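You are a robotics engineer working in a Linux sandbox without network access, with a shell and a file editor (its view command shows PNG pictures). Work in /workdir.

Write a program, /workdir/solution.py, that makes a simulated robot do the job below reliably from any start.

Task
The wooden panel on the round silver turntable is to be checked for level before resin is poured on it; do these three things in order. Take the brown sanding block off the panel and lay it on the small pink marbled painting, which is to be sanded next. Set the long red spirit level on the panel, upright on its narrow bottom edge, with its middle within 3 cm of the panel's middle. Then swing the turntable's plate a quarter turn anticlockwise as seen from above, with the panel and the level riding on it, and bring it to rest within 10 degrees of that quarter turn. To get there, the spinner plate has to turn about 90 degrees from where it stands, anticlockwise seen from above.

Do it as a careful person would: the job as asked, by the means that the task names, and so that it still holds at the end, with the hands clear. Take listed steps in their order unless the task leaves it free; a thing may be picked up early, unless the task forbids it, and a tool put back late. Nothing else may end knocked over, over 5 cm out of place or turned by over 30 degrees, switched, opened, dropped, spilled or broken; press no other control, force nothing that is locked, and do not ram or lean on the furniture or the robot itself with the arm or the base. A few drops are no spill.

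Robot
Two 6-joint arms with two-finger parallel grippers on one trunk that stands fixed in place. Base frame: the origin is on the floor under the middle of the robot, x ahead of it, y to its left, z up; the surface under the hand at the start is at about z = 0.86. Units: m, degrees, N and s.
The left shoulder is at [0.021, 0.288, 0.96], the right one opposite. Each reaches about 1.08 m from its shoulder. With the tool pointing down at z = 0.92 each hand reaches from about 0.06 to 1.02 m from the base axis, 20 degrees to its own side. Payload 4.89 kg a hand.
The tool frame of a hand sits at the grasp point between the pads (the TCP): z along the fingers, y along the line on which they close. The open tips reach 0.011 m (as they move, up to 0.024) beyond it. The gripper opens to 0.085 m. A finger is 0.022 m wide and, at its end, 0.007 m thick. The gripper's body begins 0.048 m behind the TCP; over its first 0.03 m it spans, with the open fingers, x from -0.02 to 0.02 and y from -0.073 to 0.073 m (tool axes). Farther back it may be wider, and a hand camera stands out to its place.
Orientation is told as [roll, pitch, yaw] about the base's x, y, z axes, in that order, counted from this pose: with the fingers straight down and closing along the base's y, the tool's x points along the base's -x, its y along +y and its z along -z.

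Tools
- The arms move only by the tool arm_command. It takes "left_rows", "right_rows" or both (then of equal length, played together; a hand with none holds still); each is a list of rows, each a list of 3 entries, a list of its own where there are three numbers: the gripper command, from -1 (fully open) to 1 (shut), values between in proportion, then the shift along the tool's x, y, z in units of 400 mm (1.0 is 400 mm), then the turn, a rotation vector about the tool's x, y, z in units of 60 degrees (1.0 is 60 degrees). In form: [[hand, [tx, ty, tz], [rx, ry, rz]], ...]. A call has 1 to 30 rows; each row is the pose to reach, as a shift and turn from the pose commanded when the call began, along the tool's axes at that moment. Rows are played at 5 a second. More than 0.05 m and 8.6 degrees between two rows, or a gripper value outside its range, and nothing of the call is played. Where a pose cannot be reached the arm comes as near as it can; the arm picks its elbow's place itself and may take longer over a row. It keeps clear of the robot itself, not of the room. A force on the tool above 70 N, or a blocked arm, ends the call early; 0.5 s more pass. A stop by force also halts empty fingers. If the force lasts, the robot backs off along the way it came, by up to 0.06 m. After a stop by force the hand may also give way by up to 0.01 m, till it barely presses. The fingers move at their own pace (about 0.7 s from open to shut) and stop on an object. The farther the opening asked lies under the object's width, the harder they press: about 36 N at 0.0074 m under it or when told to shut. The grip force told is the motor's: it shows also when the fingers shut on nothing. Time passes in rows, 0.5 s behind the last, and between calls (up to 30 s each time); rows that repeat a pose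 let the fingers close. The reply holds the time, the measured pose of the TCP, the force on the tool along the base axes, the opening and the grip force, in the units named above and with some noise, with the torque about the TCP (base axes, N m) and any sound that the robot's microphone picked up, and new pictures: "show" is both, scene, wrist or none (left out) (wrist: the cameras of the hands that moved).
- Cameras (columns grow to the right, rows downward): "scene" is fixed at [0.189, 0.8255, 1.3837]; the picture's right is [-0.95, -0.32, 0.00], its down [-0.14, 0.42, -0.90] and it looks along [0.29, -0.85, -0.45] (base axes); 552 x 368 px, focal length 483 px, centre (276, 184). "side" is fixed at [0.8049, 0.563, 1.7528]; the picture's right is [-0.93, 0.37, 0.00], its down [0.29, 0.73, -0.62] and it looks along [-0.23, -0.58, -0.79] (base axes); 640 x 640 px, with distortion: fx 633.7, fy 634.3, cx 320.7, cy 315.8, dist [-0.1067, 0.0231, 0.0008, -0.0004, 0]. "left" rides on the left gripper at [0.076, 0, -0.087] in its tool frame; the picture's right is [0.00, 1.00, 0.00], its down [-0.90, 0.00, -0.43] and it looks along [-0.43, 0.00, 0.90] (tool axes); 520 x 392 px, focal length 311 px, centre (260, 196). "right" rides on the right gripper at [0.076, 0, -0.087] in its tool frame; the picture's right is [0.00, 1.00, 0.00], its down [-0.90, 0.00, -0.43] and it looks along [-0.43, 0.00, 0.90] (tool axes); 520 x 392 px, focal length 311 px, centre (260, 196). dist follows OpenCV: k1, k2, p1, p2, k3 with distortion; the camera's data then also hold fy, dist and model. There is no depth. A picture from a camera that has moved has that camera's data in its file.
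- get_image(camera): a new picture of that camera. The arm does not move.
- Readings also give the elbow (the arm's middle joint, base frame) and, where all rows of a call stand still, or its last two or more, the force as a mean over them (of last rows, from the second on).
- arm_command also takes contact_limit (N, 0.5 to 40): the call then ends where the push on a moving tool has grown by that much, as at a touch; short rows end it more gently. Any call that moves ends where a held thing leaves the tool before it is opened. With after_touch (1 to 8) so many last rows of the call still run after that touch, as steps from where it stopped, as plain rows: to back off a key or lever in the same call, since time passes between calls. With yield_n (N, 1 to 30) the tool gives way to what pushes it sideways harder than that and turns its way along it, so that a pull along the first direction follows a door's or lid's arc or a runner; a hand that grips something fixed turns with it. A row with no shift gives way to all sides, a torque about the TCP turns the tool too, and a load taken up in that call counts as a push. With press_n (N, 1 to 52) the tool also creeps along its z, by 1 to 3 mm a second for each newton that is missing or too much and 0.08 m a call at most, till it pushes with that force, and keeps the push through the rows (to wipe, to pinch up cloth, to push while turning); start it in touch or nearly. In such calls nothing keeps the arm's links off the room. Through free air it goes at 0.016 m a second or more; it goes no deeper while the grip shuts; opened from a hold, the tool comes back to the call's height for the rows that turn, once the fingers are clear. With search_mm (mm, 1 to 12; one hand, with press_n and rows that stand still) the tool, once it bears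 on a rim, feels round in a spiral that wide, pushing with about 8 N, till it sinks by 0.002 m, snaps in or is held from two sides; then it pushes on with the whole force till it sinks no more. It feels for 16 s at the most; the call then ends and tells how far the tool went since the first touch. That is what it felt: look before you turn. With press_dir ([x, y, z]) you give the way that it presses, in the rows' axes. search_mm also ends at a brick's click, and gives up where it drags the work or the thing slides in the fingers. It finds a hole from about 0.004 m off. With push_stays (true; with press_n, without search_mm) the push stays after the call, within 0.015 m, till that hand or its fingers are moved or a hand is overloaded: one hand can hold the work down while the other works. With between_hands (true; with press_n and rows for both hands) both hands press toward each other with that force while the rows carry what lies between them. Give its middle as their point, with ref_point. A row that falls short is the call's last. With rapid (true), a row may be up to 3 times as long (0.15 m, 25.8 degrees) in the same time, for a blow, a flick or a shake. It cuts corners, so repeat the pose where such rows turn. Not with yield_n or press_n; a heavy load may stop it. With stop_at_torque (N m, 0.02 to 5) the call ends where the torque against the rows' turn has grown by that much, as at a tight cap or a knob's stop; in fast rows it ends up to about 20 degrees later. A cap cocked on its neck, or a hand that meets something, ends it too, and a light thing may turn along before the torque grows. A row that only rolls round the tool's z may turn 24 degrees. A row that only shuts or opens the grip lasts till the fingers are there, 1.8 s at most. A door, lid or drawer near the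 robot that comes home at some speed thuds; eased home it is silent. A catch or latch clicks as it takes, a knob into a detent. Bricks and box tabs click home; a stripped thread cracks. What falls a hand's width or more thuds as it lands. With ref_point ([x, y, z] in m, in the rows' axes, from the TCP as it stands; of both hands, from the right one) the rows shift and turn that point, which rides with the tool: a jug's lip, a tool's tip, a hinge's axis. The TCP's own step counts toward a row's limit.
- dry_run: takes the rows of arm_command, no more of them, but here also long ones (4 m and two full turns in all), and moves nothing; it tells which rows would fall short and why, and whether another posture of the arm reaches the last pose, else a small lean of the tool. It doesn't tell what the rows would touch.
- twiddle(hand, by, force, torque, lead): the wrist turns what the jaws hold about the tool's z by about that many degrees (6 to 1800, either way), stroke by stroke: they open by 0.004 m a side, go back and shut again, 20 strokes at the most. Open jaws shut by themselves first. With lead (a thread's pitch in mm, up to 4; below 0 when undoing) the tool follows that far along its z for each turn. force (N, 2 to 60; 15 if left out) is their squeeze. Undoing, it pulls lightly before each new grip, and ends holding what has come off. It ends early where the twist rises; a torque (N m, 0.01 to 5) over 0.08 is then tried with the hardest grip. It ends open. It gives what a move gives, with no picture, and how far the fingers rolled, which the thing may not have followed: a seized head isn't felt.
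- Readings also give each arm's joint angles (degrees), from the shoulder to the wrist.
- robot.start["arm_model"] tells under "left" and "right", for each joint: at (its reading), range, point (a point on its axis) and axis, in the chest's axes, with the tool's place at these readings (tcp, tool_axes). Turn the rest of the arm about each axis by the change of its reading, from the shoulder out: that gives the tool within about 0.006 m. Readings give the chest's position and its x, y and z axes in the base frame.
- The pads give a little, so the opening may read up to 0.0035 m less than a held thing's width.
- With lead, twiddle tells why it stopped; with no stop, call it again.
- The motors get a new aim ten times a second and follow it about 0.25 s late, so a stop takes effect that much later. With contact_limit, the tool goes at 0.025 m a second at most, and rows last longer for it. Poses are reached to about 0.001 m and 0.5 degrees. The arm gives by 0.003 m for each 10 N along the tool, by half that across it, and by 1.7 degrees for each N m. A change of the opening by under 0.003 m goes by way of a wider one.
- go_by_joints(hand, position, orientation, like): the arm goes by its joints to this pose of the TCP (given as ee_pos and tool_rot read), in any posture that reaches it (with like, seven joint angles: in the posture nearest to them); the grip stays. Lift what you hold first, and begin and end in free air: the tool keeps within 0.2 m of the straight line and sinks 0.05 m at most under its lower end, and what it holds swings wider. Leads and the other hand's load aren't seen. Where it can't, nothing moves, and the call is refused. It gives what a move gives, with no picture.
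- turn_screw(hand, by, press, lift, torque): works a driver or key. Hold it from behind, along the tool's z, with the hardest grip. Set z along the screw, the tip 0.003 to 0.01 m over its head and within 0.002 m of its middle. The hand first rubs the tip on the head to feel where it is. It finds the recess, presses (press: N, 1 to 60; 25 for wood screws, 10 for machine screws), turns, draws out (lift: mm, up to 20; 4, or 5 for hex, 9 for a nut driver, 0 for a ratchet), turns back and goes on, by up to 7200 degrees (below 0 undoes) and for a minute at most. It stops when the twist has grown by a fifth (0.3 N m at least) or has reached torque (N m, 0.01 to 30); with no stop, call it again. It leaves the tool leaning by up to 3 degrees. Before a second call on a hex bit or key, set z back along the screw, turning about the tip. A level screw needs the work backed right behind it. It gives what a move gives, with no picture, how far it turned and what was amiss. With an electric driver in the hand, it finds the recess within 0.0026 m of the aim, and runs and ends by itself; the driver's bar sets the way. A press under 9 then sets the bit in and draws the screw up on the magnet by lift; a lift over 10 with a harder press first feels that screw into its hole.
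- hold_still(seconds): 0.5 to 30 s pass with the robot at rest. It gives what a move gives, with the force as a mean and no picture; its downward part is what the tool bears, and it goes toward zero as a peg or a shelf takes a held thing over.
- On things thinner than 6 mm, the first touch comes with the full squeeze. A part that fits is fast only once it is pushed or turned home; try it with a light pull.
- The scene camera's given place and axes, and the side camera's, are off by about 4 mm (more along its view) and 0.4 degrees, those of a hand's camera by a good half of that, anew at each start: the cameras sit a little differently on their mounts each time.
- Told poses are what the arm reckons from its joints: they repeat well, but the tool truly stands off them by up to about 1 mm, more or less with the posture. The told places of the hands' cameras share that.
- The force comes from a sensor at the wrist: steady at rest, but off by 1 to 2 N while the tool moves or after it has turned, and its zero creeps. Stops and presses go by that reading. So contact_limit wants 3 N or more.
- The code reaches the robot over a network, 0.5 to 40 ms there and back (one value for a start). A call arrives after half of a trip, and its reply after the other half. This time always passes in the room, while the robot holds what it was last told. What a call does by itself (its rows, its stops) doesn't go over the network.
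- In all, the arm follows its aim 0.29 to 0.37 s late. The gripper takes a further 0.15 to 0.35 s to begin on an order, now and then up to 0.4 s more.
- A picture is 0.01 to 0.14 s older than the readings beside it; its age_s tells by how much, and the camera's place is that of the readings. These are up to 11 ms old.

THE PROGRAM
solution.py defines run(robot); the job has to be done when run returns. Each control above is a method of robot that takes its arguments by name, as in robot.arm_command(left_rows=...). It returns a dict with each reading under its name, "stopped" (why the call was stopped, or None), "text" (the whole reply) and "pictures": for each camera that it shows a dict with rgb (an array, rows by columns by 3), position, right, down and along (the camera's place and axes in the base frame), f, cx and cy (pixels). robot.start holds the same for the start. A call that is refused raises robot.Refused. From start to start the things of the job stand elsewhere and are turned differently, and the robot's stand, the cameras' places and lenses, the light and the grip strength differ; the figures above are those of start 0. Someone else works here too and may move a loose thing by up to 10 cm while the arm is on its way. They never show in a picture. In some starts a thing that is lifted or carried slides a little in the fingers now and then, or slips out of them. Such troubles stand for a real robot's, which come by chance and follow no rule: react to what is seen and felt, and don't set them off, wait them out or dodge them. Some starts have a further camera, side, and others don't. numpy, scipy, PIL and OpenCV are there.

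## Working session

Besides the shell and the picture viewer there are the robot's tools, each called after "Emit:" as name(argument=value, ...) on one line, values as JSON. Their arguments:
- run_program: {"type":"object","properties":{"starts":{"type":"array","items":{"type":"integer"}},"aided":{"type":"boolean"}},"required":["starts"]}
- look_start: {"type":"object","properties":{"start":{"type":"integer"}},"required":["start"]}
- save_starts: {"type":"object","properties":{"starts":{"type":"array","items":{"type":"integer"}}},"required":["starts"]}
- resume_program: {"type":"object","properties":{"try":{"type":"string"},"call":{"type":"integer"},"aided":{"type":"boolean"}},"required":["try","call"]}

Start 0 reads:
clock: 0.0
left_ee_pos: [0.544, 0.1368, 1.1351]
left_tool_rot: [0.0, 0.0, 0.0]
left_contact_force: [0.0, 0.0, 0.0]
left_moment: [0.0, 0.0, 0.0]
left_width: 0.085
left_finger_force: 0.0
left_joint angles: [16.5, 7.1, 0.0, 83.6, 90.7, 90.0, 16.5]
left_elbow: [0.1079, 0.398, 1.382]
right_ee_pos: [0.4895, -0.2728, 1.194]
right_tool_rot: [0.0, -0.1, -0.2]
right_contact_force: [0.0, 0.0, 0.0]
right_moment: [0.0, 0.0, 0.0]
right_width: 0.085
right_finger_force: 0.0
right_joint angles: [1.8, -7.4, 0.0, 89.4, 82.2, 90.0, 1.9]
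right_elbow: [0.005, -0.4148, 1.3809]
chest position: [0.0001, 0.0001, 0.96]
chest axes: [[1.0, -0.0002, 0.0], [0.0002, 1.0, 0.0], [0.0, 0.0, 1.0]]
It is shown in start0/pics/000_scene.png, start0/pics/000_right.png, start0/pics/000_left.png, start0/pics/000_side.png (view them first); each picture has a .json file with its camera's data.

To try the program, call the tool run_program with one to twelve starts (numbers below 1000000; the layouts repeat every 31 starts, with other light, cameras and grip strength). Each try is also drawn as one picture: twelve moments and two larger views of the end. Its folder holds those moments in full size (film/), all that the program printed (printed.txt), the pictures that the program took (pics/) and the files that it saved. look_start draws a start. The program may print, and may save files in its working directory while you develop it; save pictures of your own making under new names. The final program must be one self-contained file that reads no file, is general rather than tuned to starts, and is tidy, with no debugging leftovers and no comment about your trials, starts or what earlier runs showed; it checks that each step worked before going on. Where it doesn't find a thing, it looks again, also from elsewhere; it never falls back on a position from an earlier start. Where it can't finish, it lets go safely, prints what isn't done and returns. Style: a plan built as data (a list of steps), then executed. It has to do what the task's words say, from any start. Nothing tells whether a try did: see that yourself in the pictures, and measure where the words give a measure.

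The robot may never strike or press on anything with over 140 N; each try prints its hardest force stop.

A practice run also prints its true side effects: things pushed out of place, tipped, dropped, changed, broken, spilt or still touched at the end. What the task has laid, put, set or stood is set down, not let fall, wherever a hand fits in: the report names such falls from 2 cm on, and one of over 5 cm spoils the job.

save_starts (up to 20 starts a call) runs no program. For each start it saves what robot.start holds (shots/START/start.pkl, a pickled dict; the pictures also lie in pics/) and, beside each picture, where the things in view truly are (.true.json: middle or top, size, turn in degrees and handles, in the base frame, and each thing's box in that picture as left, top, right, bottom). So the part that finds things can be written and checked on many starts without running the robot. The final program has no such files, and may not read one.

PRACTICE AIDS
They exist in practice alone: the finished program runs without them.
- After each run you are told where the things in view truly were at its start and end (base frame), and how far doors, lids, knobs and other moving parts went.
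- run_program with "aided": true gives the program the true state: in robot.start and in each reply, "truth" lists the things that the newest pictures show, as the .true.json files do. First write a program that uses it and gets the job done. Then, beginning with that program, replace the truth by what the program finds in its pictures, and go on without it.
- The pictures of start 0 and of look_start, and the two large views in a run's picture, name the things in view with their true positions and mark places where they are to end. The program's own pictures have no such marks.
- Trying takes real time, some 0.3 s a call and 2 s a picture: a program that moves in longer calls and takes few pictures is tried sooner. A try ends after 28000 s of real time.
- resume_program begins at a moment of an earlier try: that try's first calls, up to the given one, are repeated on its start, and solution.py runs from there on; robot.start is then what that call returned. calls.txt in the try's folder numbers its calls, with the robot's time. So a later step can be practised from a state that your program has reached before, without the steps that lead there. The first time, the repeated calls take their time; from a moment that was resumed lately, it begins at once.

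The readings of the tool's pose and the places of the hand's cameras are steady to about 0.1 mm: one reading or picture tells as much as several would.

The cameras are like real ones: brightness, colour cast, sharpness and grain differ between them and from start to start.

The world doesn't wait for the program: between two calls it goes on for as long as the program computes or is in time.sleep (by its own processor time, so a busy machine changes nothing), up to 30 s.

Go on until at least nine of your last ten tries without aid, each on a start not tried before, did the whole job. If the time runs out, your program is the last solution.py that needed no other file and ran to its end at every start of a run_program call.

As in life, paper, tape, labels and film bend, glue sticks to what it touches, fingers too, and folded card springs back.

```bash
cd /workdir; ls -laR . | head -50; cat start0/pics/*.json; nproc; python3 -V; pip list 2>/dev/null
```

```text
.:
total 16
drwxr-xr-x  4 agent agent 4096 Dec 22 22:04 .
drwxr-xr-x 22 root  root  4096 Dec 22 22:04 ..
drwxr-xr-x  2 agent agent 4096 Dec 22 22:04 pics
drwxr-xr-x  3 agent agent 4096 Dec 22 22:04 start0

./pics:
total 8
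drwxr-xr-x 2 agent agent 4096 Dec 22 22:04 .
drwxr-xr-x 4 agent agent 4096 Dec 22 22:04 ..

./start0:
total 12
drwxr-xr-x 3 agent agent 4096 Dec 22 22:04 .
drwxr-xr-x 4 agent agent 4096 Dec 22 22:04 ..
drwxr-xr-x 2 agent agent 4096 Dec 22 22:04 pics

./start0/pics:
total 1432
drwxr-xr-x 2 agent agent   4096 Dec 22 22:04 .
drwxr-xr-x 3 agent agent   4096 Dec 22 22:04 ..
-rw-r--r-- 1 agent agent    191 Jan  1  1970 000_left.json
-rw-r--r-- 1 agent agent 251701 Jan  1  1970 000_left.png
-rw-r--r-- 1 agent agent    194 Jan  1  1970 000_right.json
-rw-r--r-- 1 agent agent 290886 Jan  1  1970 000_right.png
-rw-r--r-- 1 agent agent    197 Jan  1  1970 000_scene.json
-rw-r--r-- 1 agent agent 312875 Jan  1  1970 000_scene.png
-rw-r--r-- 1 agent agent    275 Jan  1  1970 000_side.json
-rw-r--r-- 1 agent agent 577226 Jan  1  1970 000_side.png
{"position": [0.4682, 0.1361, 1.222], "right": [-0.0014, 1.0, 0.0005], "down": [0.902, 0.0011, 0.4317], "along": [0.4317, 0.001, -0.902], "f": 311.4, "cx": 260.0, "cy": 196.0, "age_s": 0.038}{"position": [0.4132, -0.2729, 1.2813], "right": [0.0015, 1.0, 0.0007], "down": [0.9011, -0.0016, 0.4336], "along": [0.4336, -0.0, -0.9011], "f": 311.4, "cx": 260.0, "cy": 196.0, "age_s": 0.044}{"position": [0.189, 0.8255, 1.3837], "right": [-0.9462, -0.3236, 0.0], "down": [-0.144, 0.4212, -0.8954], "along": [0.2897, -0.8473, -0.4452], "f": 483.2, "cx": 276.0, "cy": 184.0, "age_s": 0.078}{"position": [0.8049, 0.563, 1.7528], "right": [-0.9298, 0.368, 0.0], "down": [0.2891, 0.7303, -0.6189], "along": [-0.2278, -0.5755, -0.7854], "f": 633.7, "cx": 320.7, "cy": 315.8, "fy": 634.3, "dist": [-0.1067, 0.0231, 0.0008, -0.0004, 0], "model": "radial", "age_s": 0.106}2
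Python 3.13.15
```

View /workdir/start0/pics/000_scene.png

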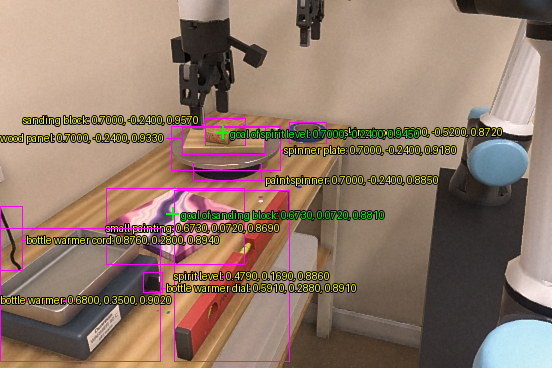

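View /workdir/start0/pics/000_side.png

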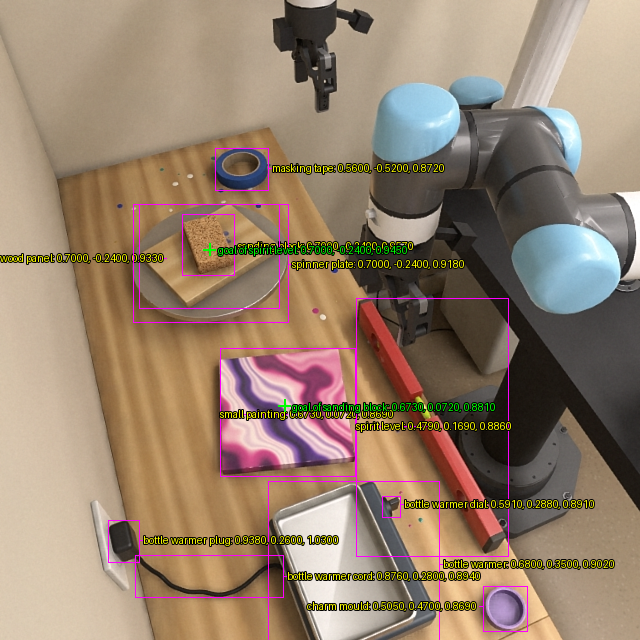

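View /workdir/start0/pics/000_left.png

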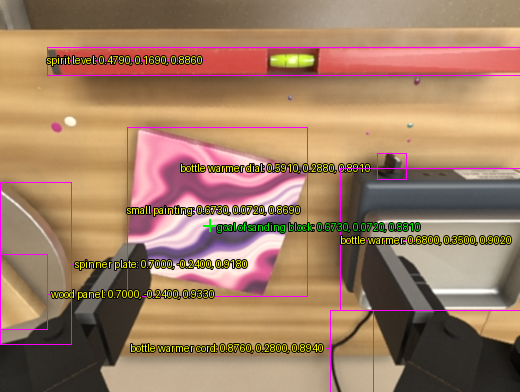

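View /workdir/start0/pics/000_right.png

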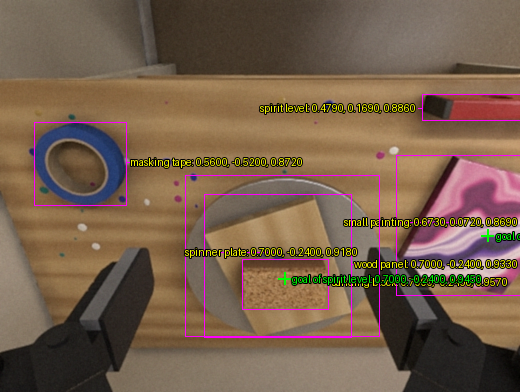

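Emit:
save_starts(starts=[0,1,2,3,4,5,6,7,8,9,10,11,12,13,14,15,16,17,18,19])

```text
shots/0: start.pkl, pics/000_scene.true.json, pics/000_right.true.json, pics/000_left.true.json, pics/000_side.true.json
shots/1: start.pkl, pics/000_scene.true.json, pics/000_right.true.json, pics/000_left.true.json, pics/000_side.true.json
shots/2: start.pkl, pics/000_scene.true.json, pics/000_right.true.json, pics/000_left.true.json, pics/000_side.true.json
shots/3: start.pkl, pics/000_scene.true.json, pics/000_right.true.json, pics/000_left.true.json, pics/000_side.true.json
shots/4: start.pkl, pics/000_scene.true.json, pics/000_right.true.json, pics/000_left.true.json, pics/000_side.true.json
shots/5: start.pkl, pics/000_scene.true.json, pics/000_right.true.json, pics/000_left.true.json, pics/000_side.true.json
shots/6: start.pkl, pics/000_scene.true.json, pics/000_right.true.json, pics/000_left.true.json, pics/000_side.true.json
shots/7: start.pkl, pics/000_scene.true.json, pics/000_right.true.json, pics/000_left.true.json, pics/000_side.true.json
shots/8: start.pkl, pics/000_scene.true.json, pics/000_right.true.json, pics/000_left.true.json, pics/000_side.true.json
shots/9: start.pkl, pics/000_scene.true.json, pics/000_right.true.json, pics/000_left.true.json, pics/000_side.true.json
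shots/10: start.pkl, pics/000_scene.true.json, pics/000_right.true.json, pics/000_left.true.json, pics/000_side.true.json
shots/11: start.pkl, pics/000_scene.true.json, pics/000_right.true.json, pics/000_left.true.json, pics/000_side.true.json
shots/12: start.pkl, pics/000_scene.true.json, pics/000_right.true.json, pics/000_left.true.json, pics/000_side.true.json
shots/13: start.pkl, pics/000_scene.true.json, pics/000_right.true.json, pics/000_left.true.json, pics/000_side.true.json
shots/14: start.pkl, pics/000_scene.true.json, pics/000_right.true.json, pics/000_left.true.json, pics/000_side.true.json
shots/15: start.pkl, pics/000_scene.true.json, pics/000_right.true.json, pics/000_left.true.json, pics/000_side.true.json
shots/16: start.pkl, pics/000_scene.true.json, pics/000_right.true.json, pics/000_left.true.json, pics/000_side.true.json
shots/17: start.pkl, pics/000_scene.true.json, pics/000_right.true.json, pics/000_left.true.json, pics/000_side.true.json
shots/18: start.pkl, pics/000_scene.true.json, pics/000_right.true.json, pics/000_left.true.json, pics/000_side.true.json
shots/19: start.pkl, pics/000_scene.true.json, pics/000_right.true.json, pics/000_left.true.json, pics/000_side.true.json
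```

```bash
cd /workdir; ls shots/0 shots/0/pics; cat shots/0/pics/000_side.true.json; python3 -c "
import pickle,pprint
s=pickle.load(open('shots/0/start.pkl','rb'))
for k,v in s.items():
    if k=='pictures':
        for c,p in v.items(): print(c,{a:(b if a!='rgb' else b.shape) for a,b in p.items()})
    else: print(k,':',v)
import cv2,scipy,numpy;print(cv2.__version__,scipy.__version__,numpy.__version__)
"; python3 -c "import matplotlib"; python3 -c "import torch"; python3 -c "import sklearn"; free -g; which gcc
```

```text
shots/0:
pics
start.pkl

shots/0/pics:
000_left.json
000_left.png
000_left.true.json
000_right.json
000_right.png
000_right.true.json
000_scene.json
000_scene.png
000_scene.true.json
000_side.json
000_side.png
000_side.true.json
{"time_s": 0.0, "things": [{"name": "sanding block", "centre": [0.7, -0.24, 0.957], "size": [0.11, 0.062, 0.03], "yaw": -90.0, "tilt": 0, "foot_top_z": [0.942, 0.972], "box": [182, 214, 234, 275]}, {"name": "small painting", "centre": [0.673, 0.072, 0.869], "size": [0.2, 0.2, 0.018], "yaw": -15.0, "tilt": 0, "foot_top_z": [0.86, 0.878], "box": [220, 348, 355, 476]}, {"name": "spirit level", "centre": [0.479, 0.169, 0.886], "size": [0.45, 0.022, 0.052], "yaw": -90.0, "tilt": 0, "foot_top_z": [0.86, 0.912], "box": [356, 298, 508, 556]}, {"name": "wood panel", "centre": [0.7, -0.24, 0.933], "size": [0.2, 0.15, 0.018], "yaw": -160.0, "tilt": 0, "foot_top_z": [0.924, 0.942], "box": [139, 204, 279, 308]}, {"name": "spinner plate", "centre": [0.7, -0.24, 0.918], "handles": [[0.655, -0.116, 0.918]], "moves": "turns", "axis": [0.0, 0.0, 1.0], "pivot": [0.7, -0.24, 0.86], "now": 0.0, "shut_open": [0.0, 360.0], "box": [133, 204, 288, 322]}, {"name": "bottle warmer dial", "centre": [0.591, 0.288, 0.891], "handles": [[0.585, 0.288, 0.891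]], "moves": "turns", "axis": [1.0, 0.0, 0.0], "pivot": [0.6, 0.288, 0.891], "now": 0.0, "shut_open": [0.0, 90.0], "box": [382, 496, 400, 517]}, {"name": "bottle warmer", "centre": [0.68, 0.35, 0.902], "size": [0.2, 0.16, 0.085], "yaw": -90.0, "tilt": 0, "foot_top_z": [0.86, 0.945], "box": [268, 481, 439, 650]}, {"name": "paint spinner", "centre": [0.7, -0.24, 0.885], "size": [0.18, 0.18, 0.05], "yaw": -160.0, "tilt": 0, "foot_top_z": [0.86, 0.91]}, {"name": "masking tape", "centre": [0.56, -0.52, 0.872], "size": [0.112, 0.112, 0.025], "yaw": -90.0, "tilt": 0, "foot_top_z": [0.86, 0.885], "box": [215, 148, 268, 190]}, {"name": "bottle warmer plug", "centre": [0.938, 0.26, 1.03], "size": [0.036, 0.04, 0.043], "yaw": -90.0, "tilt": 90, "foot_top_z": [1.01, 1.05], "box": [108, 520, 139, 562]}, {"name": "charm mould", "centre": [0.505, 0.47, 0.869], "size": [0.054, 0.053, 0.018], "yaw": -90.0, "tilt": 0, "foot_top_z": [0.86, 0.878], "box": [483, 586, 527, 631]}, {"name": "bottle warmer cord", "centre": [0.876, 0.28, 0.894], "corners": [[0.926, 0.262, 0.993], [0.76, 0.31, 0.88], [0.76, 0.31, 0.88], [0.928, 0.252, 0.907]], "top_z": 1.0, "box": [135, 555, 283, 597]}]}stopped : None
text : clock: 0.0
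left_ee_pos: [0.544, 0.1368, 1.1351]
left_tool_rot: [0.0, 0.0, 0.0]
left_contact_force: [0.0, 0.0, 0.0]
left_moment: [0.0, 0.0, 0.0]
left_width: 0.085
left_finger_force: 0.0
left_joint angles: [16.5, 7.1, 0.0, 83.6, 90.7, 90.0, 16.5]
left_elbow: [0.1079, 0.398, 1.382]
right_ee_pos: [0.4895, -0.2728, 1.194]
right_tool_rot: [0.0, -0.1, -0.2]
right_contact_force: [0.0, 0.0, 0.0]
right_moment: [0.0, 0.0, 0.0]
right_width: 0.085
right_finger_force: 0.0
right_joint angles: [1.8, -7.4, 0.0, 89.4, 82.2, 90.0, 1.9]
right_elbow: [0.005, -0.4148, 1.3809]
chest position: [0.0001, 0.0001, 0.96]
chest axes: [[1.0, -0.0002, 0.0], [0.0002, 1.0, 0.0], [0.0, 0.0, 1.0]]
clock : 0.0
left_ee_pos : [0.544, 0.1368, 1.1351]
left_tool_rot : [0.0, 0.0, 0.0]
left_contact_force : [0.0, 0.0, 0.0]
left_moment : [0.0, 0.0, 0.0]
left_width : 0.085
left_finger_force : 0.0
left_joint angles : [16.5, 7.1, 0.0, 83.6, 90.7, 90.0, 16.5]
left_elbow : [0.1079, 0.398, 1.382]
right_ee_pos : [0.4895, -0.2728, 1.194]
right_tool_rot : [0.0, -0.1, -0.2]
right_contact_force : [0.0, 0.0, 0.0]
right_moment : [0.0, 0.0, 0.0]
right_width : 0.085
right_finger_force : 0.0
right_joint angles : [1.8, -7.4, 0.0, 89.4, 82.2, 90.0, 1.9]
right_elbow : [0.005, -0.4148, 1.3809]
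chest position : [0.0001, 0.0001, 0.96]
chest axes : [[1.0, -0.0002, 0.0], [0.0002, 1.0, 0.0], [0.0, 0.0, 1.0]]
scene {'position': array([0.189 , 0.8255, 1.3837]), 'right': array([-0.9462, -0.3236,  0.    ]), 'down': array([-0.144 ,  0.4212, -0.8954]), 'along': array([ 0.2897, -0.8473, -0.4452]), 'f': 483.2, 'cx': 276.0, 'cy': 184.0, 'age_s': 0.078, 'rgb': (368, 552, 3)}
right {'position': array([ 0.4132, -0.2729,  1.2813]), 'right': array([1.5e-03, 1.0e+00, 7.0e-04]), 'down': array([ 0.9011, -0.0016,  0.4336]), 'along': array([ 0.4336, -0.    , -0.9011]), 'f': 311.4, 'cx': 260.0, 'cy': 196.0, 'age_s': 0.044, 'rgb': (392, 520, 3)}
left {'position': array([0.4682, 0.1361, 1.222 ]), 'right': array([-1.4e-03,  1.0e+00,  5.0e-04]), 'down': array([0.902 , 0.0011, 0.4317]), 'along': array([ 0.4317,  0.001 , -0.902 ]), 'f': 311.4, 'cx': 260.0, 'cy': 196.0, 'age_s': 0.038, 'rgb': (392, 520, 3)}
side {'position': array([0.8049, 0.563 , 1.7528]), 'right': array([-0.9298,  0.368 ,  0.    ]), 'down': array([ 0.2891,  0.7303, -0.6189]), 'along': array([-0.2278, -0.5755, -0.7854]), 'f': 633.7, 'cx': 320.7, 'cy': 315.8, 'fy': 634.3, 'dist': array([-0.1067,  0.0231,  0.0008, -0.0004,  0.    ]), 'model': 'radial', 'age_s': 0.106, 'rgb': (640, 640, 3)}
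arm_model : {'left': {'at': [16.51, 7.06, 0.0, 83.64, 90.73, 90.0, 16.51], 'range': [[-170.0, 170.0], [-95.0, 112.0], [0.0, 0.0], [2.0, 164.0], [-66.0, 273.0], [-170.0, 170.0], [-175.0, 175.0]], 'point': [[0.06, 0.42, 0.0], [0.0208, 0.2877, 0.0], [0.0208, 0.2877, 0.0], [0.1081, 0.3984, 0.4218], [0.4839, 0.2871, 0.417], [0.4479, 0.1653, 0.417], [0.5438, 0.1369, 0.317]], 'axis': [[0.0, 0.0, -1.0], [0.2841, 0.9588, 0.0], [0.0, 0.0, 0.0], [0.2841, 0.9588, 0.0], [-0.2841, -0.9588, 0.0], [0.9588, -0.2841, 0.0005], [-0.0005, 0.0001, 1.0]], 'slides': [False, False, False, False, False, False, False], 'tcp': [0.5439, 0.1369, 0.175], 'tool_axes': [[-1.0, 0.0, -0.0005], [0.0, 1.0, -0.0001], [0.0005, -0.0001, -1.0]]}, 'right': {'at': [1.77, -7.41, 0.0, 89.42, 82.16, 90.0, 1.92], 'range': [[-170.0, 170.0], [-95.0, 112.0], [0.0, 0.0], [2.0, 164.0], [-66.0, 273.0], [-170.0, 170.0], [-175.0, 175.0]], 'point': [[0.06, -0.42, 0.0], [0.0557, -0.2821, 0.0], [0.0557, -0.2821, 0.0], [0.005, -0.4147, 0.4214], [0.393, -0.4027, 0.4759], [0.3891, -0.2758, 0.4759], [0.4893, -0.2727, 0.3762]], 'axis': [[0.0, 0.0, 1.0], [-0.0309, 0.9995, 0.0], [0.0, 0.0, 0.0], [-0.0309, 0.9995, 0.0], [0.0309, -0.9995, 0.0], [-0.9995, -0.0309, -0.0026], [0.0026, 0.0, -1.0]], 'slides': [False, False, False, False, False, False, False], 'tcp': [0.4897, -0.2727, 0.2341], 'tool_axes': [[-1.0, 0.0027, -0.0026], [0.0027, 1.0, 0.0001], [0.0026, 0.0, -1.0]]}}
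4.12.0 1.16.1 2.3.5
               total        used        free      shared  buff/cache   available
Mem:               3           0           3           0           0           3
Swap:              0           0           0Traceback (most recent call last):
  File "<string>", line 1, in <module>
    import matplotlib
ModuleNotFoundError: No module named 'matplotlib'
Traceback (most recent call last):
  File "<string>", line 1, in <module>
    import torch
ModuleNotFoundError: No module named 'torch'
Traceback (most recent call last):
  File "<string>", line 1, in <module>
    import sklearn
ModuleNotFoundError: No module named 'sklearn'
which: no gcc in (/usr/local/sbin:/usr/local/bin:/usr/sbin:/usr/bin:/sbin:/bin)
```

```bash
cd /workdir; mkdir -p dev; cat > dev/summ.py <<'E'
import json,glob,pickle,sys
def truth(s):
    T={}
    for f in glob.glob(f'/workdir/shots/{s}/pics/*.true.json'):
        for t in json.load(open(f))['things']: T[t['name']]=t
    return T
if __name__=='__main__':
  for s in map(int,sys.argv[1:]):
    T=truth(s); st=pickle.load(open(f'shots/{s}/start.pkl','rb'))
    print('==',s,list(st['pictures']),'chest',st['chest position'],st['chest axes'][0],'L',st['left_ee_pos'],st['left_tool_rot'],'R',st['right_ee_pos'],st['right_tool_rot'], 'scene',st['pictures']['scene']['position'], st['pictures']['left']['f'])
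    for n in ['sanding block','small painting','spirit level','wood panel','paint spinner']:
        t=T.get(n)
        print('   ',n,t and (t['centre'],t['size'],t['yaw'],t['tilt'],t['foot_top_z']))
    t=T['spinner plate'];print('    plate',t['centre'],t['handles'],t['now'])
    print('    others',[(n,t['centre']) for n,t in T.items() if n not in ['sanding block','small painting','spirit level','wood panel','paint spinner','spinner plate']])
E
python3 dev/summ.py $(seq 0 19)
cat > dev/mont.py <<'E'
import sys,cv2,numpy as np
def mont(ims,cols,w,h,labels=None):
    out=[]
    for i,im in enumerate(ims):
        if im is None: im=np.zeros((h,w,3),np.uint8)
        im=cv2.resize(im,(w,h),interpolation=cv2.INTER_AREA)
        if labels: cv2.putText(im,str(labels[i]),(4,16),0,0.55,(0,255,255),2)
        out.append(im)
    while len(out)%cols: out.append(np.zeros((h,w,3),np.uint8))
    return np.vstack([np.hstack(out[i:i+cols]) for i in range(0,len(out),cols)])
if __name__=='__main__':
    cam=sys.argv[1]; ss=sys.argv[2:]
    cv2.imwrite(f'/workdir/dev/m_{cam}.png',mont([cv2.imread(f'/workdir/shots/{s}/pics/000_{cam}.png') for s in ss],4,460,330,ss))
E
for c in scene left right side; do python3 dev/mont.py $c $(seq 0 19); done
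```

```text
== 0 ['scene', 'right', 'left', 'side'] chest [0.0001, 0.0001, 0.96] [1.0, -0.0002, 0.0] L [0.544, 0.1368, 1.1351] [0.0, 0.0, 0.0] R [0.4895, -0.2728, 1.194] [0.0, -0.1, -0.2] scene [0.189  0.8255 1.3837] 311.4
    sanding block ([0.7, -0.24, 0.957], [0.11, 0.062, 0.03], -90.0, 0, [0.942, 0.972])
    small painting ([0.673, 0.072, 0.869], [0.2, 0.2, 0.018], -15.0, 0, [0.86, 0.878])
    spirit level ([0.479, 0.169, 0.886], [0.45, 0.022, 0.052], -90.0, 0, [0.86, 0.912])
    wood panel ([0.7, -0.24, 0.933], [0.2, 0.15, 0.018], -160.0, 0, [0.924, 0.942])
    paint spinner ([0.7, -0.24, 0.885], [0.18, 0.18, 0.05], -160.0, 0, [0.86, 0.91])
    plate [0.7, -0.24, 0.918] [[0.655, -0.116, 0.918]] 0.0
    others [('bottle warmer dial', [0.591, 0.288, 0.891]), ('bottle warmer', [0.68, 0.35, 0.902]), ('masking tape', [0.56, -0.52, 0.872]), ('bottle warmer plug', [0.938, 0.26, 1.03]), ('charm mould', [0.505, 0.47, 0.869]), ('bottle warmer cord', [0.876, 0.28, 0.894])]
== 1 ['scene', 'right', 'left', 'side'] chest [-0.0, -0.0001, 0.96] [1.0, -0.0002, 0.0] L [0.6138, 0.4021, 1.1442] [0.0, 0.0, 0.0] R [0.5366, -0.1621, 1.1015] [0.0, -0.1, -0.1] scene [0.413  1.0152 1.2421] 311.4
    sanding block ([0.6, -0.14, 0.957], [0.11, 0.062, 0.03], -90.0, 0, [0.942, 0.972])
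    small painting ([0.697, 0.188, 0.869], [0.2, 0.2, 0.018], -76.0, 0, [0.86, 0.878])
    spirit level ([0.462, 0.307, 0.886], [0.45, 0.022, 0.052], -90.0, 0, [0.86, 0.912])
    wood panel ([0.6, -0.14, 0.933], [0.2, 0.15, 0.018], -160.0, 0, [0.924, 0.942])
    paint spinner ([0.6, -0.14, 0.885], [0.18, 0.18, 0.05], -160.0, 0, [0.86, 0.91])
    plate [0.6, -0.14, 0.918] [[0.555, -0.016, 0.918]] 0.0
    others [('bottle warmer plug', [0.838, 0.36, 1.03]), ('bottle warmer', [0.58, 0.45, 0.902]), ('bottle warmer dial', [0.491, 0.388, 0.891]), ('bottle warmer cord', [0.776, 0.38, 0.894]), ('masking tape', [0.46, -0.42, 0.872]), ('ultraviolet lamp key', [0.55, 0.71, 0.958]), ('ultraviolet lamp plug', [0.838, 0.68, 1.03]), ('charm mould', [0.405, 0.57, 0.869]), ('ultraviolet lamp cord', [0.778, 0.7, 0.895]), ('ultraviolet lamp', [0.59, 0.77, 0.907])]
== 2 ['scene', 'right', 'left', 'side'] chest [0.0001, -0.0, 0.9599] [1.0, 0.0, 0.0] L [0.5059, 0.2414, 1.1046] [0.0, 0.0, 0.0] R [0.4495, -0.1519, 1.2009] [0.0, -0.1, 0.0] scene [0.3055 0.8186 1.1825] 311.4
    sanding block ([0.6, -0.14, 0.957], [0.11, 0.062, 0.03], -90.0, 0, [0.942, 0.972])
    small painting ([0.666, 0.179, 0.869], [0.2, 0.2, 0.018], -85.0, 0, [0.86, 0.878])
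    spirit level ([0.421, 0.052, 0.886], [0.45, 0.022, 0.052], -90.0, 0, [0.86, 0.912])
    wood panel ([0.6, -0.14, 0.933], [0.2, 0.15, 0.018], -160.0, 0, [0.924, 0.942])
    paint spinner ([0.6, -0.14, 0.885], [0.18, 0.18, 0.05], -160.0, 0, [0.86, 0.91])
    plate [0.6, -0.14, 0.918] [[0.555, -0.016, 0.918]] 0.0
    others [('bottle warmer dial', [0.491, 0.388, 0.891]), ('bottle warmer', [0.58, 0.45, 0.902]), ('bottle warmer cord', [0.776, 0.38, 0.894]), ('masking tape', [0.46, -0.42, 0.872])]
== 3 ['scene', 'right', 'left', 'side'] chest [0.0, -0.0, 0.9599] [1.0, -0.0002, 0.0] L [0.5391, 0.1515, 1.1074] [0.0, 0.1, 0.0] R [0.6068, -0.305, 1.1484] [0.0, -0.1, 0.0] scene [0.2395 0.7938 1.1739] 311.4
    sanding block ([0.7, -0.24, 0.957], [0.11, 0.062, 0.03], -90.0, 0, [0.942, 0.972])
    small painting ([0.794, 0.131, 0.869], [0.2, 0.2, 0.018], -178.0, 0, [0.86, 0.878])
    spirit level ([0.518, 0.115, 0.886], [0.45, 0.022, 0.052], -90.0, 0, [0.86, 0.912])
    wood panel ([0.7, -0.24, 0.933], [0.2, 0.15, 0.018], -160.0, 0, [0.924, 0.942])
    paint spinner ([0.7, -0.24, 0.885], [0.18, 0.18, 0.05], -160.0, 0, [0.86, 0.91])
    plate [0.7, -0.24, 0.918] [[0.655, -0.116, 0.918]] 0.0
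    others [('bottle warmer dial', [0.591, 0.288, 0.891]), ('bottle warmer', [0.68, 0.35, 0.902]), ('masking tape', [0.56, -0.52, 0.872]), ('charm mould', [0.505, 0.47, 0.869]), ('bottle warmer plug', [0.938, 0.26, 1.03]), ('bottle warmer cord', [0.876, 0.28, 0.894])]
== 4 ['scene', 'right', 'left', 'side'] chest [-0.0001, 0.0002, 0.96] [1.0, -0.0002, 0.0] L [0.5588, 0.2361, 1.1074] [0.0, 0.0, 0.0] R [0.5148, -0.2212, 1.1726] [0.0, -0.1, -0.1] scene [0.1214 1.1357 1.2678] 311.4
    sanding block ([0.65, -0.19, 0.957], [0.11, 0.062, 0.03], -90.0, 0, [0.942, 0.972])
    small painting ([0.684, 0.098, 0.869], [0.2, 0.2, 0.018], -119.0, 0, [0.86, 0.878])
    spirit level ([0.458, 0.094, 0.886], [0.45, 0.022, 0.052], -90.0, 0, [0.86, 0.912])
    wood panel ([0.65, -0.19, 0.933], [0.2, 0.15, 0.018], -160.0, 0, [0.924, 0.942])
    paint spinner ([0.65, -0.19, 0.885], [0.18, 0.18, 0.05], -160.0, 0, [0.86, 0.91])
    plate [0.65, -0.19, 0.918] [[0.605, -0.066, 0.918]] 0.0
    others [('bottle warmer dial', [0.541, 0.338, 0.891]), ('bottle warmer', [0.63, 0.4, 0.902]), ('bottle warmer plug', [0.888, 0.31, 1.03]), ('bottle warmer cord', [0.826, 0.33, 0.894]), ('charm mould', [0.455, 0.52, 0.869]), ('masking tape', [0.51, -0.47, 0.872])]
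== 5 ['scene', 'right', 'left', 'side'] chest [0.0001, -0.0001, 0.96] [1.0, -0.0002, 0.0] L [0.6138, 0.2154, 1.1234] [0.0, 0.1, 0.0] R [0.4991, -0.2566, 1.1027] [0.1, -0.1, -0.2] scene [0.2252 0.9538 1.3   ] 311.4
    sanding block ([0.65, -0.19, 0.957], [0.11, 0.062, 0.03], -90.0, 0, [0.942, 0.972])
    small painting ([0.655, 0.175, 0.869], [0.2, 0.2, 0.018], 83.0, 0, [0.86, 0.878])
    spirit level ([0.441, 0.244, 0.886], [0.45, 0.022, 0.052], -90.0, 0, [0.86, 0.912])
    wood panel ([0.65, -0.19, 0.933], [0.2, 0.15, 0.018], -160.0, 0, [0.924, 0.942])
    paint spinner ([0.65, -0.19, 0.885], [0.18, 0.18, 0.05], -160.0, 0, [0.86, 0.91])
    plate [0.65, -0.19, 0.918] [[0.605, -0.066, 0.918]] 0.0
    others [('bottle warmer dial', [0.541, 0.338, 0.891]), ('bottle warmer', [0.63, 0.4, 0.902]), ('bottle warmer plug', [0.888, 0.31, 1.03]), ('masking tape', [0.51, -0.47, 0.872]), ('bottle warmer cord', [0.826, 0.33, 0.894]), ('charm mould', [0.455, 0.52, 0.869])]
== 6 ['scene', 'right', 'left', 'side'] chest [-0.0002, 0.0001, 0.96] [1.0, -0.0002, 0.0] L [0.6032, 0.2774, 1.1257] [0.0, 0.1, 0.0] R [0.5328, -0.1736, 1.1049] [0.1, -0.1, -0.1] scene [0.1012 0.7095 1.3429] 311.4
    sanding block ([0.6, -0.14, 0.957], [0.11, 0.062, 0.03], -90.0, 0, [0.942, 0.972])
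    small painting ([0.673, 0.157, 0.869], [0.2, 0.2, 0.018], 140.0, 0, [0.86, 0.878])
    spirit level ([0.376, 0.037, 0.886], [0.45, 0.022, 0.052], -90.0, 0, [0.86, 0.912])
    wood panel ([0.6, -0.14, 0.933], [0.2, 0.15, 0.018], -160.0, 0, [0.924, 0.942])
    paint spinner ([0.6, -0.14, 0.885], [0.18, 0.18, 0.05], -160.0, 0, [0.86, 0.91])
    plate [0.6, -0.14, 0.918] [[0.555, -0.016, 0.918]] 0.0
    others [('bottle warmer plug', [0.838, 0.36, 1.03]), ('bottle warmer dial', [0.491, 0.388, 0.891]), ('bottle warmer', [0.58, 0.45, 0.902]), ('bottle warmer cord', [0.776, 0.38, 0.894]), ('masking tape', [0.46, -0.42, 0.872]), ('charm mould', [0.405, 0.57, 0.869])]
== 7 ['scene', 'right', 'left', 'side'] chest [-0.0, 0.0001, 0.96] [1.0, -0.0002, 0.0] L [0.5358, 0.1641, 1.1477] [0.0, 0.0, 0.1] R [0.49, -0.2704, 1.1353] [0.1, 0.0, 0.0] scene [0.1252 0.583  1.2816] 311.4
    sanding block ([0.65, -0.24, 0.957], [0.11, 0.062, 0.03], -90.0, 0, [0.942, 0.972])
    small painting ([0.745, 0.047, 0.869], [0.2, 0.2, 0.018], -13.0, 0, [0.86, 0.878])
    spirit level ([0.467, -0.032, 0.886], [0.45, 0.022, 0.052], -90.0, 0, [0.86, 0.912])
    wood panel ([0.65, -0.24, 0.933], [0.2, 0.15, 0.018], -160.0, 0, [0.924, 0.942])
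    paint spinner ([0.65, -0.24, 0.885], [0.18, 0.18, 0.05], -160.0, 0, [0.86, 0.91])
    plate [0.65, -0.24, 0.918] [[0.605, -0.116, 0.918]] 0.0
    others [('bottle warmer dial', [0.541, 0.288, 0.891]), ('bottle warmer', [0.63, 0.35, 0.902]), ('masking tape', [0.51, -0.52, 0.872]), ('bottle warmer plug', [0.888, 0.26, 1.03]), ('bottle warmer cord', [0.826, 0.28, 0.894])]
== 8 ['scene', 'right', 'left', 'side'] chest [-0.0001, 0.0001, 0.9601] [1.0, -0.0002, 0.0] L [0.5208, 0.2063, 1.1654] [0.0, 0.0, 0.0] R [0.6171, -0.2386, 1.1209] [0.0, 0.0, 0.0] scene [0.1809 0.8345 1.1724] 311.4
    sanding block ([0.6, -0.14, 0.957], [0.11, 0.062, 0.03], -90.0, 0, [0.942, 0.972])
    small painting ([0.691, 0.2, 0.869], [0.2, 0.2, 0.018], 121.0, 0, [0.86, 0.878])
    spirit level ([0.384, 0.13, 0.886], [0.45, 0.022, 0.052], -90.0, 0, [0.86, 0.912])
    wood panel ([0.6, -0.14, 0.933], [0.2, 0.15, 0.018], -160.0, 0, [0.924, 0.942])
    paint spinner ([0.6, -0.14, 0.885], [0.18, 0.18, 0.05], -160.0, 0, [0.86, 0.91])
    plate [0.6, -0.14, 0.918] [[0.555, -0.016, 0.918]] 0.0
    others [('bottle warmer dial', [0.491, 0.388, 0.891]), ('masking tape', [0.46, -0.42, 0.872]), ('bottle warmer', [0.58, 0.45, 0.902]), ('bottle warmer plug', [0.838, 0.36, 1.03]), ('bottle warmer cord', [0.776, 0.38, 0.894])]
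== 9 ['scene', 'right', 'left', 'side'] chest [0.0001, 0.0, 0.96] [1.0, 0.0, 0.0] L [0.5337, 0.1708, 1.1731] [0.0, 0.0, -0.1] R [0.4441, -0.1649, 1.2113] [0.1, 0.0, 0.0] scene [0.1668 0.9177 1.3142] 311.4
    sanding block ([0.65, -0.19, 0.957], [0.11, 0.062, 0.03], -90.0, 0, [0.942, 0.972])
    small painting ([0.616, 0.096, 0.869], [0.2, 0.2, 0.018], 1.0, 0, [0.86, 0.878])
    spirit level ([0.434, 0.227, 0.886], [0.45, 0.022, 0.052], -90.0, 0, [0.86, 0.912])
    wood panel ([0.65, -0.19, 0.933], [0.2, 0.15, 0.018], -160.0, 0, [0.924, 0.942])
    paint spinner ([0.65, -0.19, 0.885], [0.18, 0.18, 0.05], -160.0, 0, [0.86, 0.91])
    plate [0.65, -0.19, 0.918] [[0.605, -0.066, 0.918]] 0.0
    others [('bottle warmer dial', [0.541, 0.338, 0.891]), ('bottle warmer', [0.63, 0.4, 0.902]), ('bottle warmer plug', [0.888, 0.31, 1.03]), ('bottle warmer cord', [0.826, 0.33, 0.894])]
== 10 ['scene', 'right', 'left', 'side'] chest [0.0, -0.0001, 0.9599] [1.0, -0.0002, 0.0] L [0.4543, 0.1369, 1.1912] [0.0, 0.0, 0.0] R [0.5219, -0.2054, 1.1792] [0.0, 0.0, -0.1] scene [0.692  0.7856 1.3589] 311.4
    sanding block ([0.65, -0.19, 0.957], [0.11, 0.062, 0.03], -90.0, 0, [0.942, 0.972])
    small painting ([0.652, 0.134, 0.869], [0.2, 0.2, 0.018], -91.0, 0, [0.86, 0.878])
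    spirit level ([0.455, 0.071, 0.886], [0.45, 0.022, 0.052], -90.0, 0, [0.86, 0.912])
    wood panel ([0.65, -0.19, 0.933], [0.2, 0.15, 0.018], -160.0, 0, [0.924, 0.942])
    paint spinner ([0.65, -0.19, 0.885], [0.18, 0.18, 0.05], -160.0, 0, [0.86, 0.91])
    plate [0.65, -0.19, 0.918] [[0.605, -0.066, 0.918]] 0.0
    others [('bottle warmer dial', [0.541, 0.338, 0.891]), ('masking tape', [0.51, -0.47, 0.872]), ('bottle warmer', [0.63, 0.4, 0.902])]
== 11 ['scene', 'right', 'left', 'side'] chest [-0.0001, 0.0002, 0.96] [1.0, -0.0002, 0.0] L [0.5452, 0.2435, 1.1708] [0.0, 0.0, -0.2] R [0.5141, -0.2225, 1.1667] [0.0, 0.0, 0.0] scene [0.381  0.8959 1.1869] 311.4
    sanding block ([0.6, -0.19, 0.957], [0.11, 0.062, 0.03], -90.0, 0, [0.942, 0.972])
    small painting ([0.577, 0.113, 0.869], [0.2, 0.2, 0.018], -68.0, 0, [0.86, 0.878])
    spirit level ([0.395, 0.112, 0.886], [0.45, 0.022, 0.052], -90.0, 0, [0.86, 0.912])
    wood panel ([0.6, -0.19, 0.933], [0.2, 0.15, 0.018], -160.0, 0, [0.924, 0.942])
    paint spinner ([0.6, -0.19, 0.885], [0.18, 0.18, 0.05], -160.0, 0, [0.86, 0.91])
    plate [0.6, -0.19, 0.918] [[0.555, -0.066, 0.918]] 0.0
    others [('bottle warmer dial', [0.491, 0.338, 0.891]), ('bottle warmer', [0.58, 0.4, 0.902]), ('bottle warmer plug', [0.838, 0.31, 1.03]), ('bottle warmer cord', [0.776, 0.33, 0.894]), ('masking tape', [0.46, -0.47, 0.872]), ('charm mould', [0.405, 0.52, 0.869])]
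== 12 ['scene', 'right', 'left', 'side'] chest [-0.0, 0.0001, 0.9601] [1.0, -0.0002, 0.0] L [0.4614, 0.1096, 1.1895] [0.0, 0.0, 0.0] R [0.507, -0.2393, 1.2064] [0.0, 0.0, 0.0] scene [0.2426 0.7747 1.3533] 311.4
    sanding block ([0.65, -0.24, 0.957], [0.11, 0.062, 0.03], -90.0, 0, [0.942, 0.972])
    small painting ([0.763, 0.048, 0.869], [0.2, 0.2, 0.018], -2.0, 0, [0.86, 0.878])
    spirit level ([0.515, 0.158, 0.886], [0.45, 0.022, 0.052], -90.0, 0, [0.86, 0.912])
    wood panel ([0.65, -0.24, 0.933], [0.2, 0.15, 0.018], -160.0, 0, [0.924, 0.942])
    paint spinner ([0.65, -0.24, 0.885], [0.18, 0.18, 0.05], -160.0, 0, [0.86, 0.91])
    plate [0.65, -0.24, 0.918] [[0.605, -0.116, 0.918]] 0.0
    others [('bottle warmer dial', [0.541, 0.288, 0.891]), ('bottle warmer', [0.63, 0.35, 0.902]), ('masking tape', [0.51, -0.52, 0.872])]
== 13 ['scene', 'right', 'left', 'side'] chest [-0.0, 0.0001, 0.9599] [1.0, -0.0002, 0.0] L [0.5594, 0.3482, 1.1331] [0.0, 0.0, 0.0] R [0.5234, -0.2001, 1.1379] [0.0, 0.0, 0.0] scene [0.2179 0.852  1.2921] 311.4
    sanding block ([0.6, -0.14, 0.957], [0.11, 0.062, 0.03], -90.0, 0, [0.942, 0.972])
    small painting ([0.686, 0.174, 0.869], [0.2, 0.2, 0.018], 48.0, 0, [0.86, 0.878])
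    spirit level ([0.4, 0.173, 0.886], [0.45, 0.022, 0.052], -90.0, 0, [0.86, 0.912])
    wood panel ([0.6, -0.14, 0.933], [0.2, 0.15, 0.018], -160.0, 0, [0.924, 0.942])
    paint spinner ([0.6, -0.14, 0.885], [0.18, 0.18, 0.05], -160.0, 0, [0.86, 0.91])
    plate [0.6, -0.14, 0.918] [[0.555, -0.016, 0.918]] 0.0
    others [('bottle warmer dial', [0.491, 0.388, 0.891]), ('bottle warmer', [0.58, 0.45, 0.902]), ('bottle warmer plug', [0.838, 0.36, 1.03]), ('bottle warmer cord', [0.776, 0.38, 0.894]), ('masking tape', [0.46, -0.42, 0.872]), ('charm mould', [0.405, 0.57, 0.869]), ('ultraviolet lamp key', [0.55, 0.71, 0.958]), ('ultraviolet lamp plug', [0.838, 0.68, 1.03])]
== 14 ['scene', 'right', 'left', 'side'] chest [-0.0001, -0.0001, 0.96] [1.0, 0.0, 0.0] L [0.5275, 0.1912, 1.1571] [0.1, 0.1, 0.0] R [0.4713, -0.3036, 1.1811] [0.0, 0.0, 0.0] scene [0.6125 0.7813 1.2127] 311.4
    sanding block ([0.65, -0.19, 0.957], [0.11, 0.062, 0.03], -90.0, 0, [0.942, 0.972])
    small painting ([0.613, 0.065, 0.869], [0.2, 0.2, 0.018], 85.0, 0, [0.86, 0.878])
    spirit level ([0.457, 0.006, 0.886], [0.45, 0.022, 0.052], -90.0, 0, [0.86, 0.912])
    wood panel ([0.65, -0.19, 0.933], [0.2, 0.15, 0.018], -160.0, 0, [0.924, 0.942])
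    paint spinner ([0.65, -0.19, 0.885], [0.18, 0.18, 0.05], -160.0, 0, [0.86, 0.91])
    plate [0.65, -0.19, 0.918] [[0.605, -0.066, 0.918]] 0.0
    others [('bottle warmer dial', [0.541, 0.338, 0.891]), ('masking tape', [0.51, -0.47, 0.872]), ('bottle warmer', [0.63, 0.4, 0.902]), ('bottle warmer plug', [0.888, 0.31, 1.03]), ('bottle warmer cord', [0.826, 0.33, 0.894])]
== 15 ['scene', 'right', 'left', 'side'] chest [0.0002, 0.0, 0.96] [1.0, -0.0002, 0.0] L [0.5241, 0.1992, 1.1583] [0.0, 0.0, 0.0] R [0.5566, -0.2597, 1.1163] [0.0, 0.0, -0.1] scene [0.165  0.8942 1.1941] 311.4
    sanding block ([0.65, -0.19, 0.957], [0.11, 0.062, 0.03], -90.0, 0, [0.942, 0.972])
    small painting ([0.654, 0.107, 0.869], [0.2, 0.2, 0.018], -25.0, 0, [0.86, 0.878])
    spirit level ([0.433, 0.179, 0.886], [0.45, 0.022, 0.052], -90.0, 0, [0.86, 0.912])
    wood panel ([0.65, -0.19, 0.933], [0.2, 0.15, 0.018], -160.0, 0, [0.924, 0.942])
    paint spinner ([0.65, -0.19, 0.885], [0.18, 0.18, 0.05], -160.0, 0, [0.86, 0.91])
    plate [0.65, -0.19, 0.918] [[0.605, -0.066, 0.918]] 0.0
    others [('bottle warmer dial', [0.541, 0.338, 0.891]), ('masking tape', [0.51, -0.47, 0.872]), ('bottle warmer', [0.63, 0.4, 0.902]), ('bottle warmer plug', [0.888, 0.31, 1.03]), ('bottle warmer cord', [0.826, 0.33, 0.894]), ('charm mould', [0.455, 0.52, 0.869])]
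== 16 ['scene', 'right', 'left', 'side'] chest [-0.0003, 0.0001, 0.9601] [1.0, -0.0002, 0.0] L [0.5093, 0.2344, 1.1518] [0.1, 0.0, 0.0] R [0.5079, -0.2363, 1.1953] [0.0, 0.0, 0.0] scene [0.0139 0.7432 1.3064] 311.4
    sanding block ([0.6, -0.14, 0.957], [0.11, 0.062, 0.03], -90.0, 0, [0.942, 0.972])
    small painting ([0.673, 0.232, 0.869], [0.2, 0.2, 0.018], -91.0, 0, [0.86, 0.878])
    spirit level ([0.378, 0.12, 0.886], [0.45, 0.022, 0.052], -90.0, 0, [0.86, 0.912])
    wood panel ([0.6, -0.14, 0.933], [0.2, 0.15, 0.018], -160.0, 0, [0.924, 0.942])
    paint spinner ([0.6, -0.14, 0.885], [0.18, 0.18, 0.05], -160.0, 0, [0.86, 0.91])
    plate [0.6, -0.14, 0.918] [[0.555, -0.016, 0.918]] 0.0
    others [('bottle warmer dial', [0.491, 0.388, 0.891]), ('bottle warmer', [0.58, 0.45, 0.902]), ('bottle warmer plug', [0.838, 0.36, 1.03]), ('masking tape', [0.46, -0.42, 0.872]), ('bottle warmer cord', [0.776, 0.38, 0.894])]
== 17 ['scene', 'right', 'left', 'side'] chest [-0.0001, -0.0, 0.9601] [1.0, -0.0002, 0.0] L [0.5364, 0.1635, 1.1509] [0.0, -0.1, 0.0] R [0.4879, -0.2753, 1.2079] [0.0, 0.0, 0.0] scene [0.0969 0.8661 1.1947] 311.4
    sanding block ([0.65, -0.19, 0.957], [0.11, 0.062, 0.03], -90.0, 0, [0.942, 0.972])
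    small painting ([0.639, 0.103, 0.869], [0.2, 0.2, 0.018], 30.0, 0, [0.86, 0.878])
    spirit level ([0.444, 0.18, 0.886], [0.45, 0.022, 0.052], -90.0, 0, [0.86, 0.912])
    wood panel ([0.65, -0.19, 0.933], [0.2, 0.15, 0.018], -160.0, 0, [0.924, 0.942])
    paint spinner ([0.65, -0.19, 0.885], [0.18, 0.18, 0.05], -160.0, 0, [0.86, 0.91])
    plate [0.65, -0.19, 0.918] [[0.605, -0.066, 0.918]] 0.0
    others [('bottle warmer dial', [0.541, 0.338, 0.891]), ('bottle warmer', [0.63, 0.4, 0.902]), ('masking tape', [0.51, -0.47, 0.872]), ('bottle warmer plug', [0.888, 0.31, 1.03]), ('bottle warmer cord', [0.826, 0.33, 0.894])]
== 18 ['scene', 'right', 'left', 'side'] chest [0.0001, -0.0002, 0.9601] [1.0, 0.0, 0.0] L [0.5378, 0.1568, 1.1197] [-0.1, 0.0, 0.0] R [0.5282, -0.3216, 1.125] [0.0, 0.0, 0.0] scene [0.5885 0.8737 1.3235] 311.4
    sanding block ([0.7, -0.24, 0.957], [0.11, 0.062, 0.03], -90.0, 0, [0.942, 0.972])
    small painting ([0.786, 0.066, 0.869], [0.2, 0.2, 0.018], 31.0, 0, [0.86, 0.878])
    spirit level ([0.542, 0.177, 0.886], [0.45, 0.022, 0.052], -90.0, 0, [0.86, 0.912])
    wood panel ([0.7, -0.24, 0.933], [0.2, 0.15, 0.018], -160.0, 0, [0.924, 0.942])
    paint spinner ([0.7, -0.24, 0.885], [0.18, 0.18, 0.05], -160.0, 0, [0.86, 0.91])
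    plate [0.7, -0.24, 0.918] [[0.655, -0.116, 0.918]] 0.0
    others [('bottle warmer dial', [0.591, 0.288, 0.891]), ('masking tape', [0.56, -0.52, 0.872]), ('bottle warmer', [0.68, 0.35, 0.902]), ('charm mould', [0.505, 0.47, 0.869]), ('bottle warmer plug', [0.938, 0.26, 1.03]), ('bottle warmer cord', [0.876, 0.28, 0.894])]
== 19 ['scene', 'right', 'left', 'side'] chest [-0.0, -0.0, 0.9598] [1.0, -0.0002, 0.0] L [0.6048, 0.3038, 1.1487] [-0.1, -0.1, 0.0] R [0.5174, -0.2159, 1.181] [0.0, 0.0, 0.0] scene [0.0883 0.7492 1.3299] 311.4
    sanding block ([0.65, -0.19, 0.957], [0.11, 0.062, 0.03], -90.0, 0, [0.942, 0.972])
    small painting ([0.739, 0.083, 0.869], [0.2, 0.2, 0.018], 88.0, 0, [0.86, 0.878])
    spirit level ([0.501, 0.184, 0.886], [0.45, 0.022, 0.052], -90.0, 0, [0.86, 0.912])
    wood panel ([0.65, -0.19, 0.933], [0.2, 0.15, 0.018], -160.0, 0, [0.924, 0.942])
    paint spinner ([0.65, -0.19, 0.885], [0.18, 0.18, 0.05], -160.0, 0, [0.86, 0.91])
    plate [0.65, -0.19, 0.918] [[0.605, -0.066, 0.918]] 0.0
    others [('bottle warmer dial', [0.541, 0.338, 0.891]), ('bottle warmer', [0.63, 0.4, 0.902]), ('bottle warmer plug', [0.888, 0.31, 1.03]), ('bottle warmer cord', [0.826, 0.33, 0.894]), ('charm mould', [0.455, 0.52, 0.869]), ('masking tape', [0.51, -0.47, 0.872]), ('ultraviolet lamp plug', [0.888, 0.63, 1.03])]
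```

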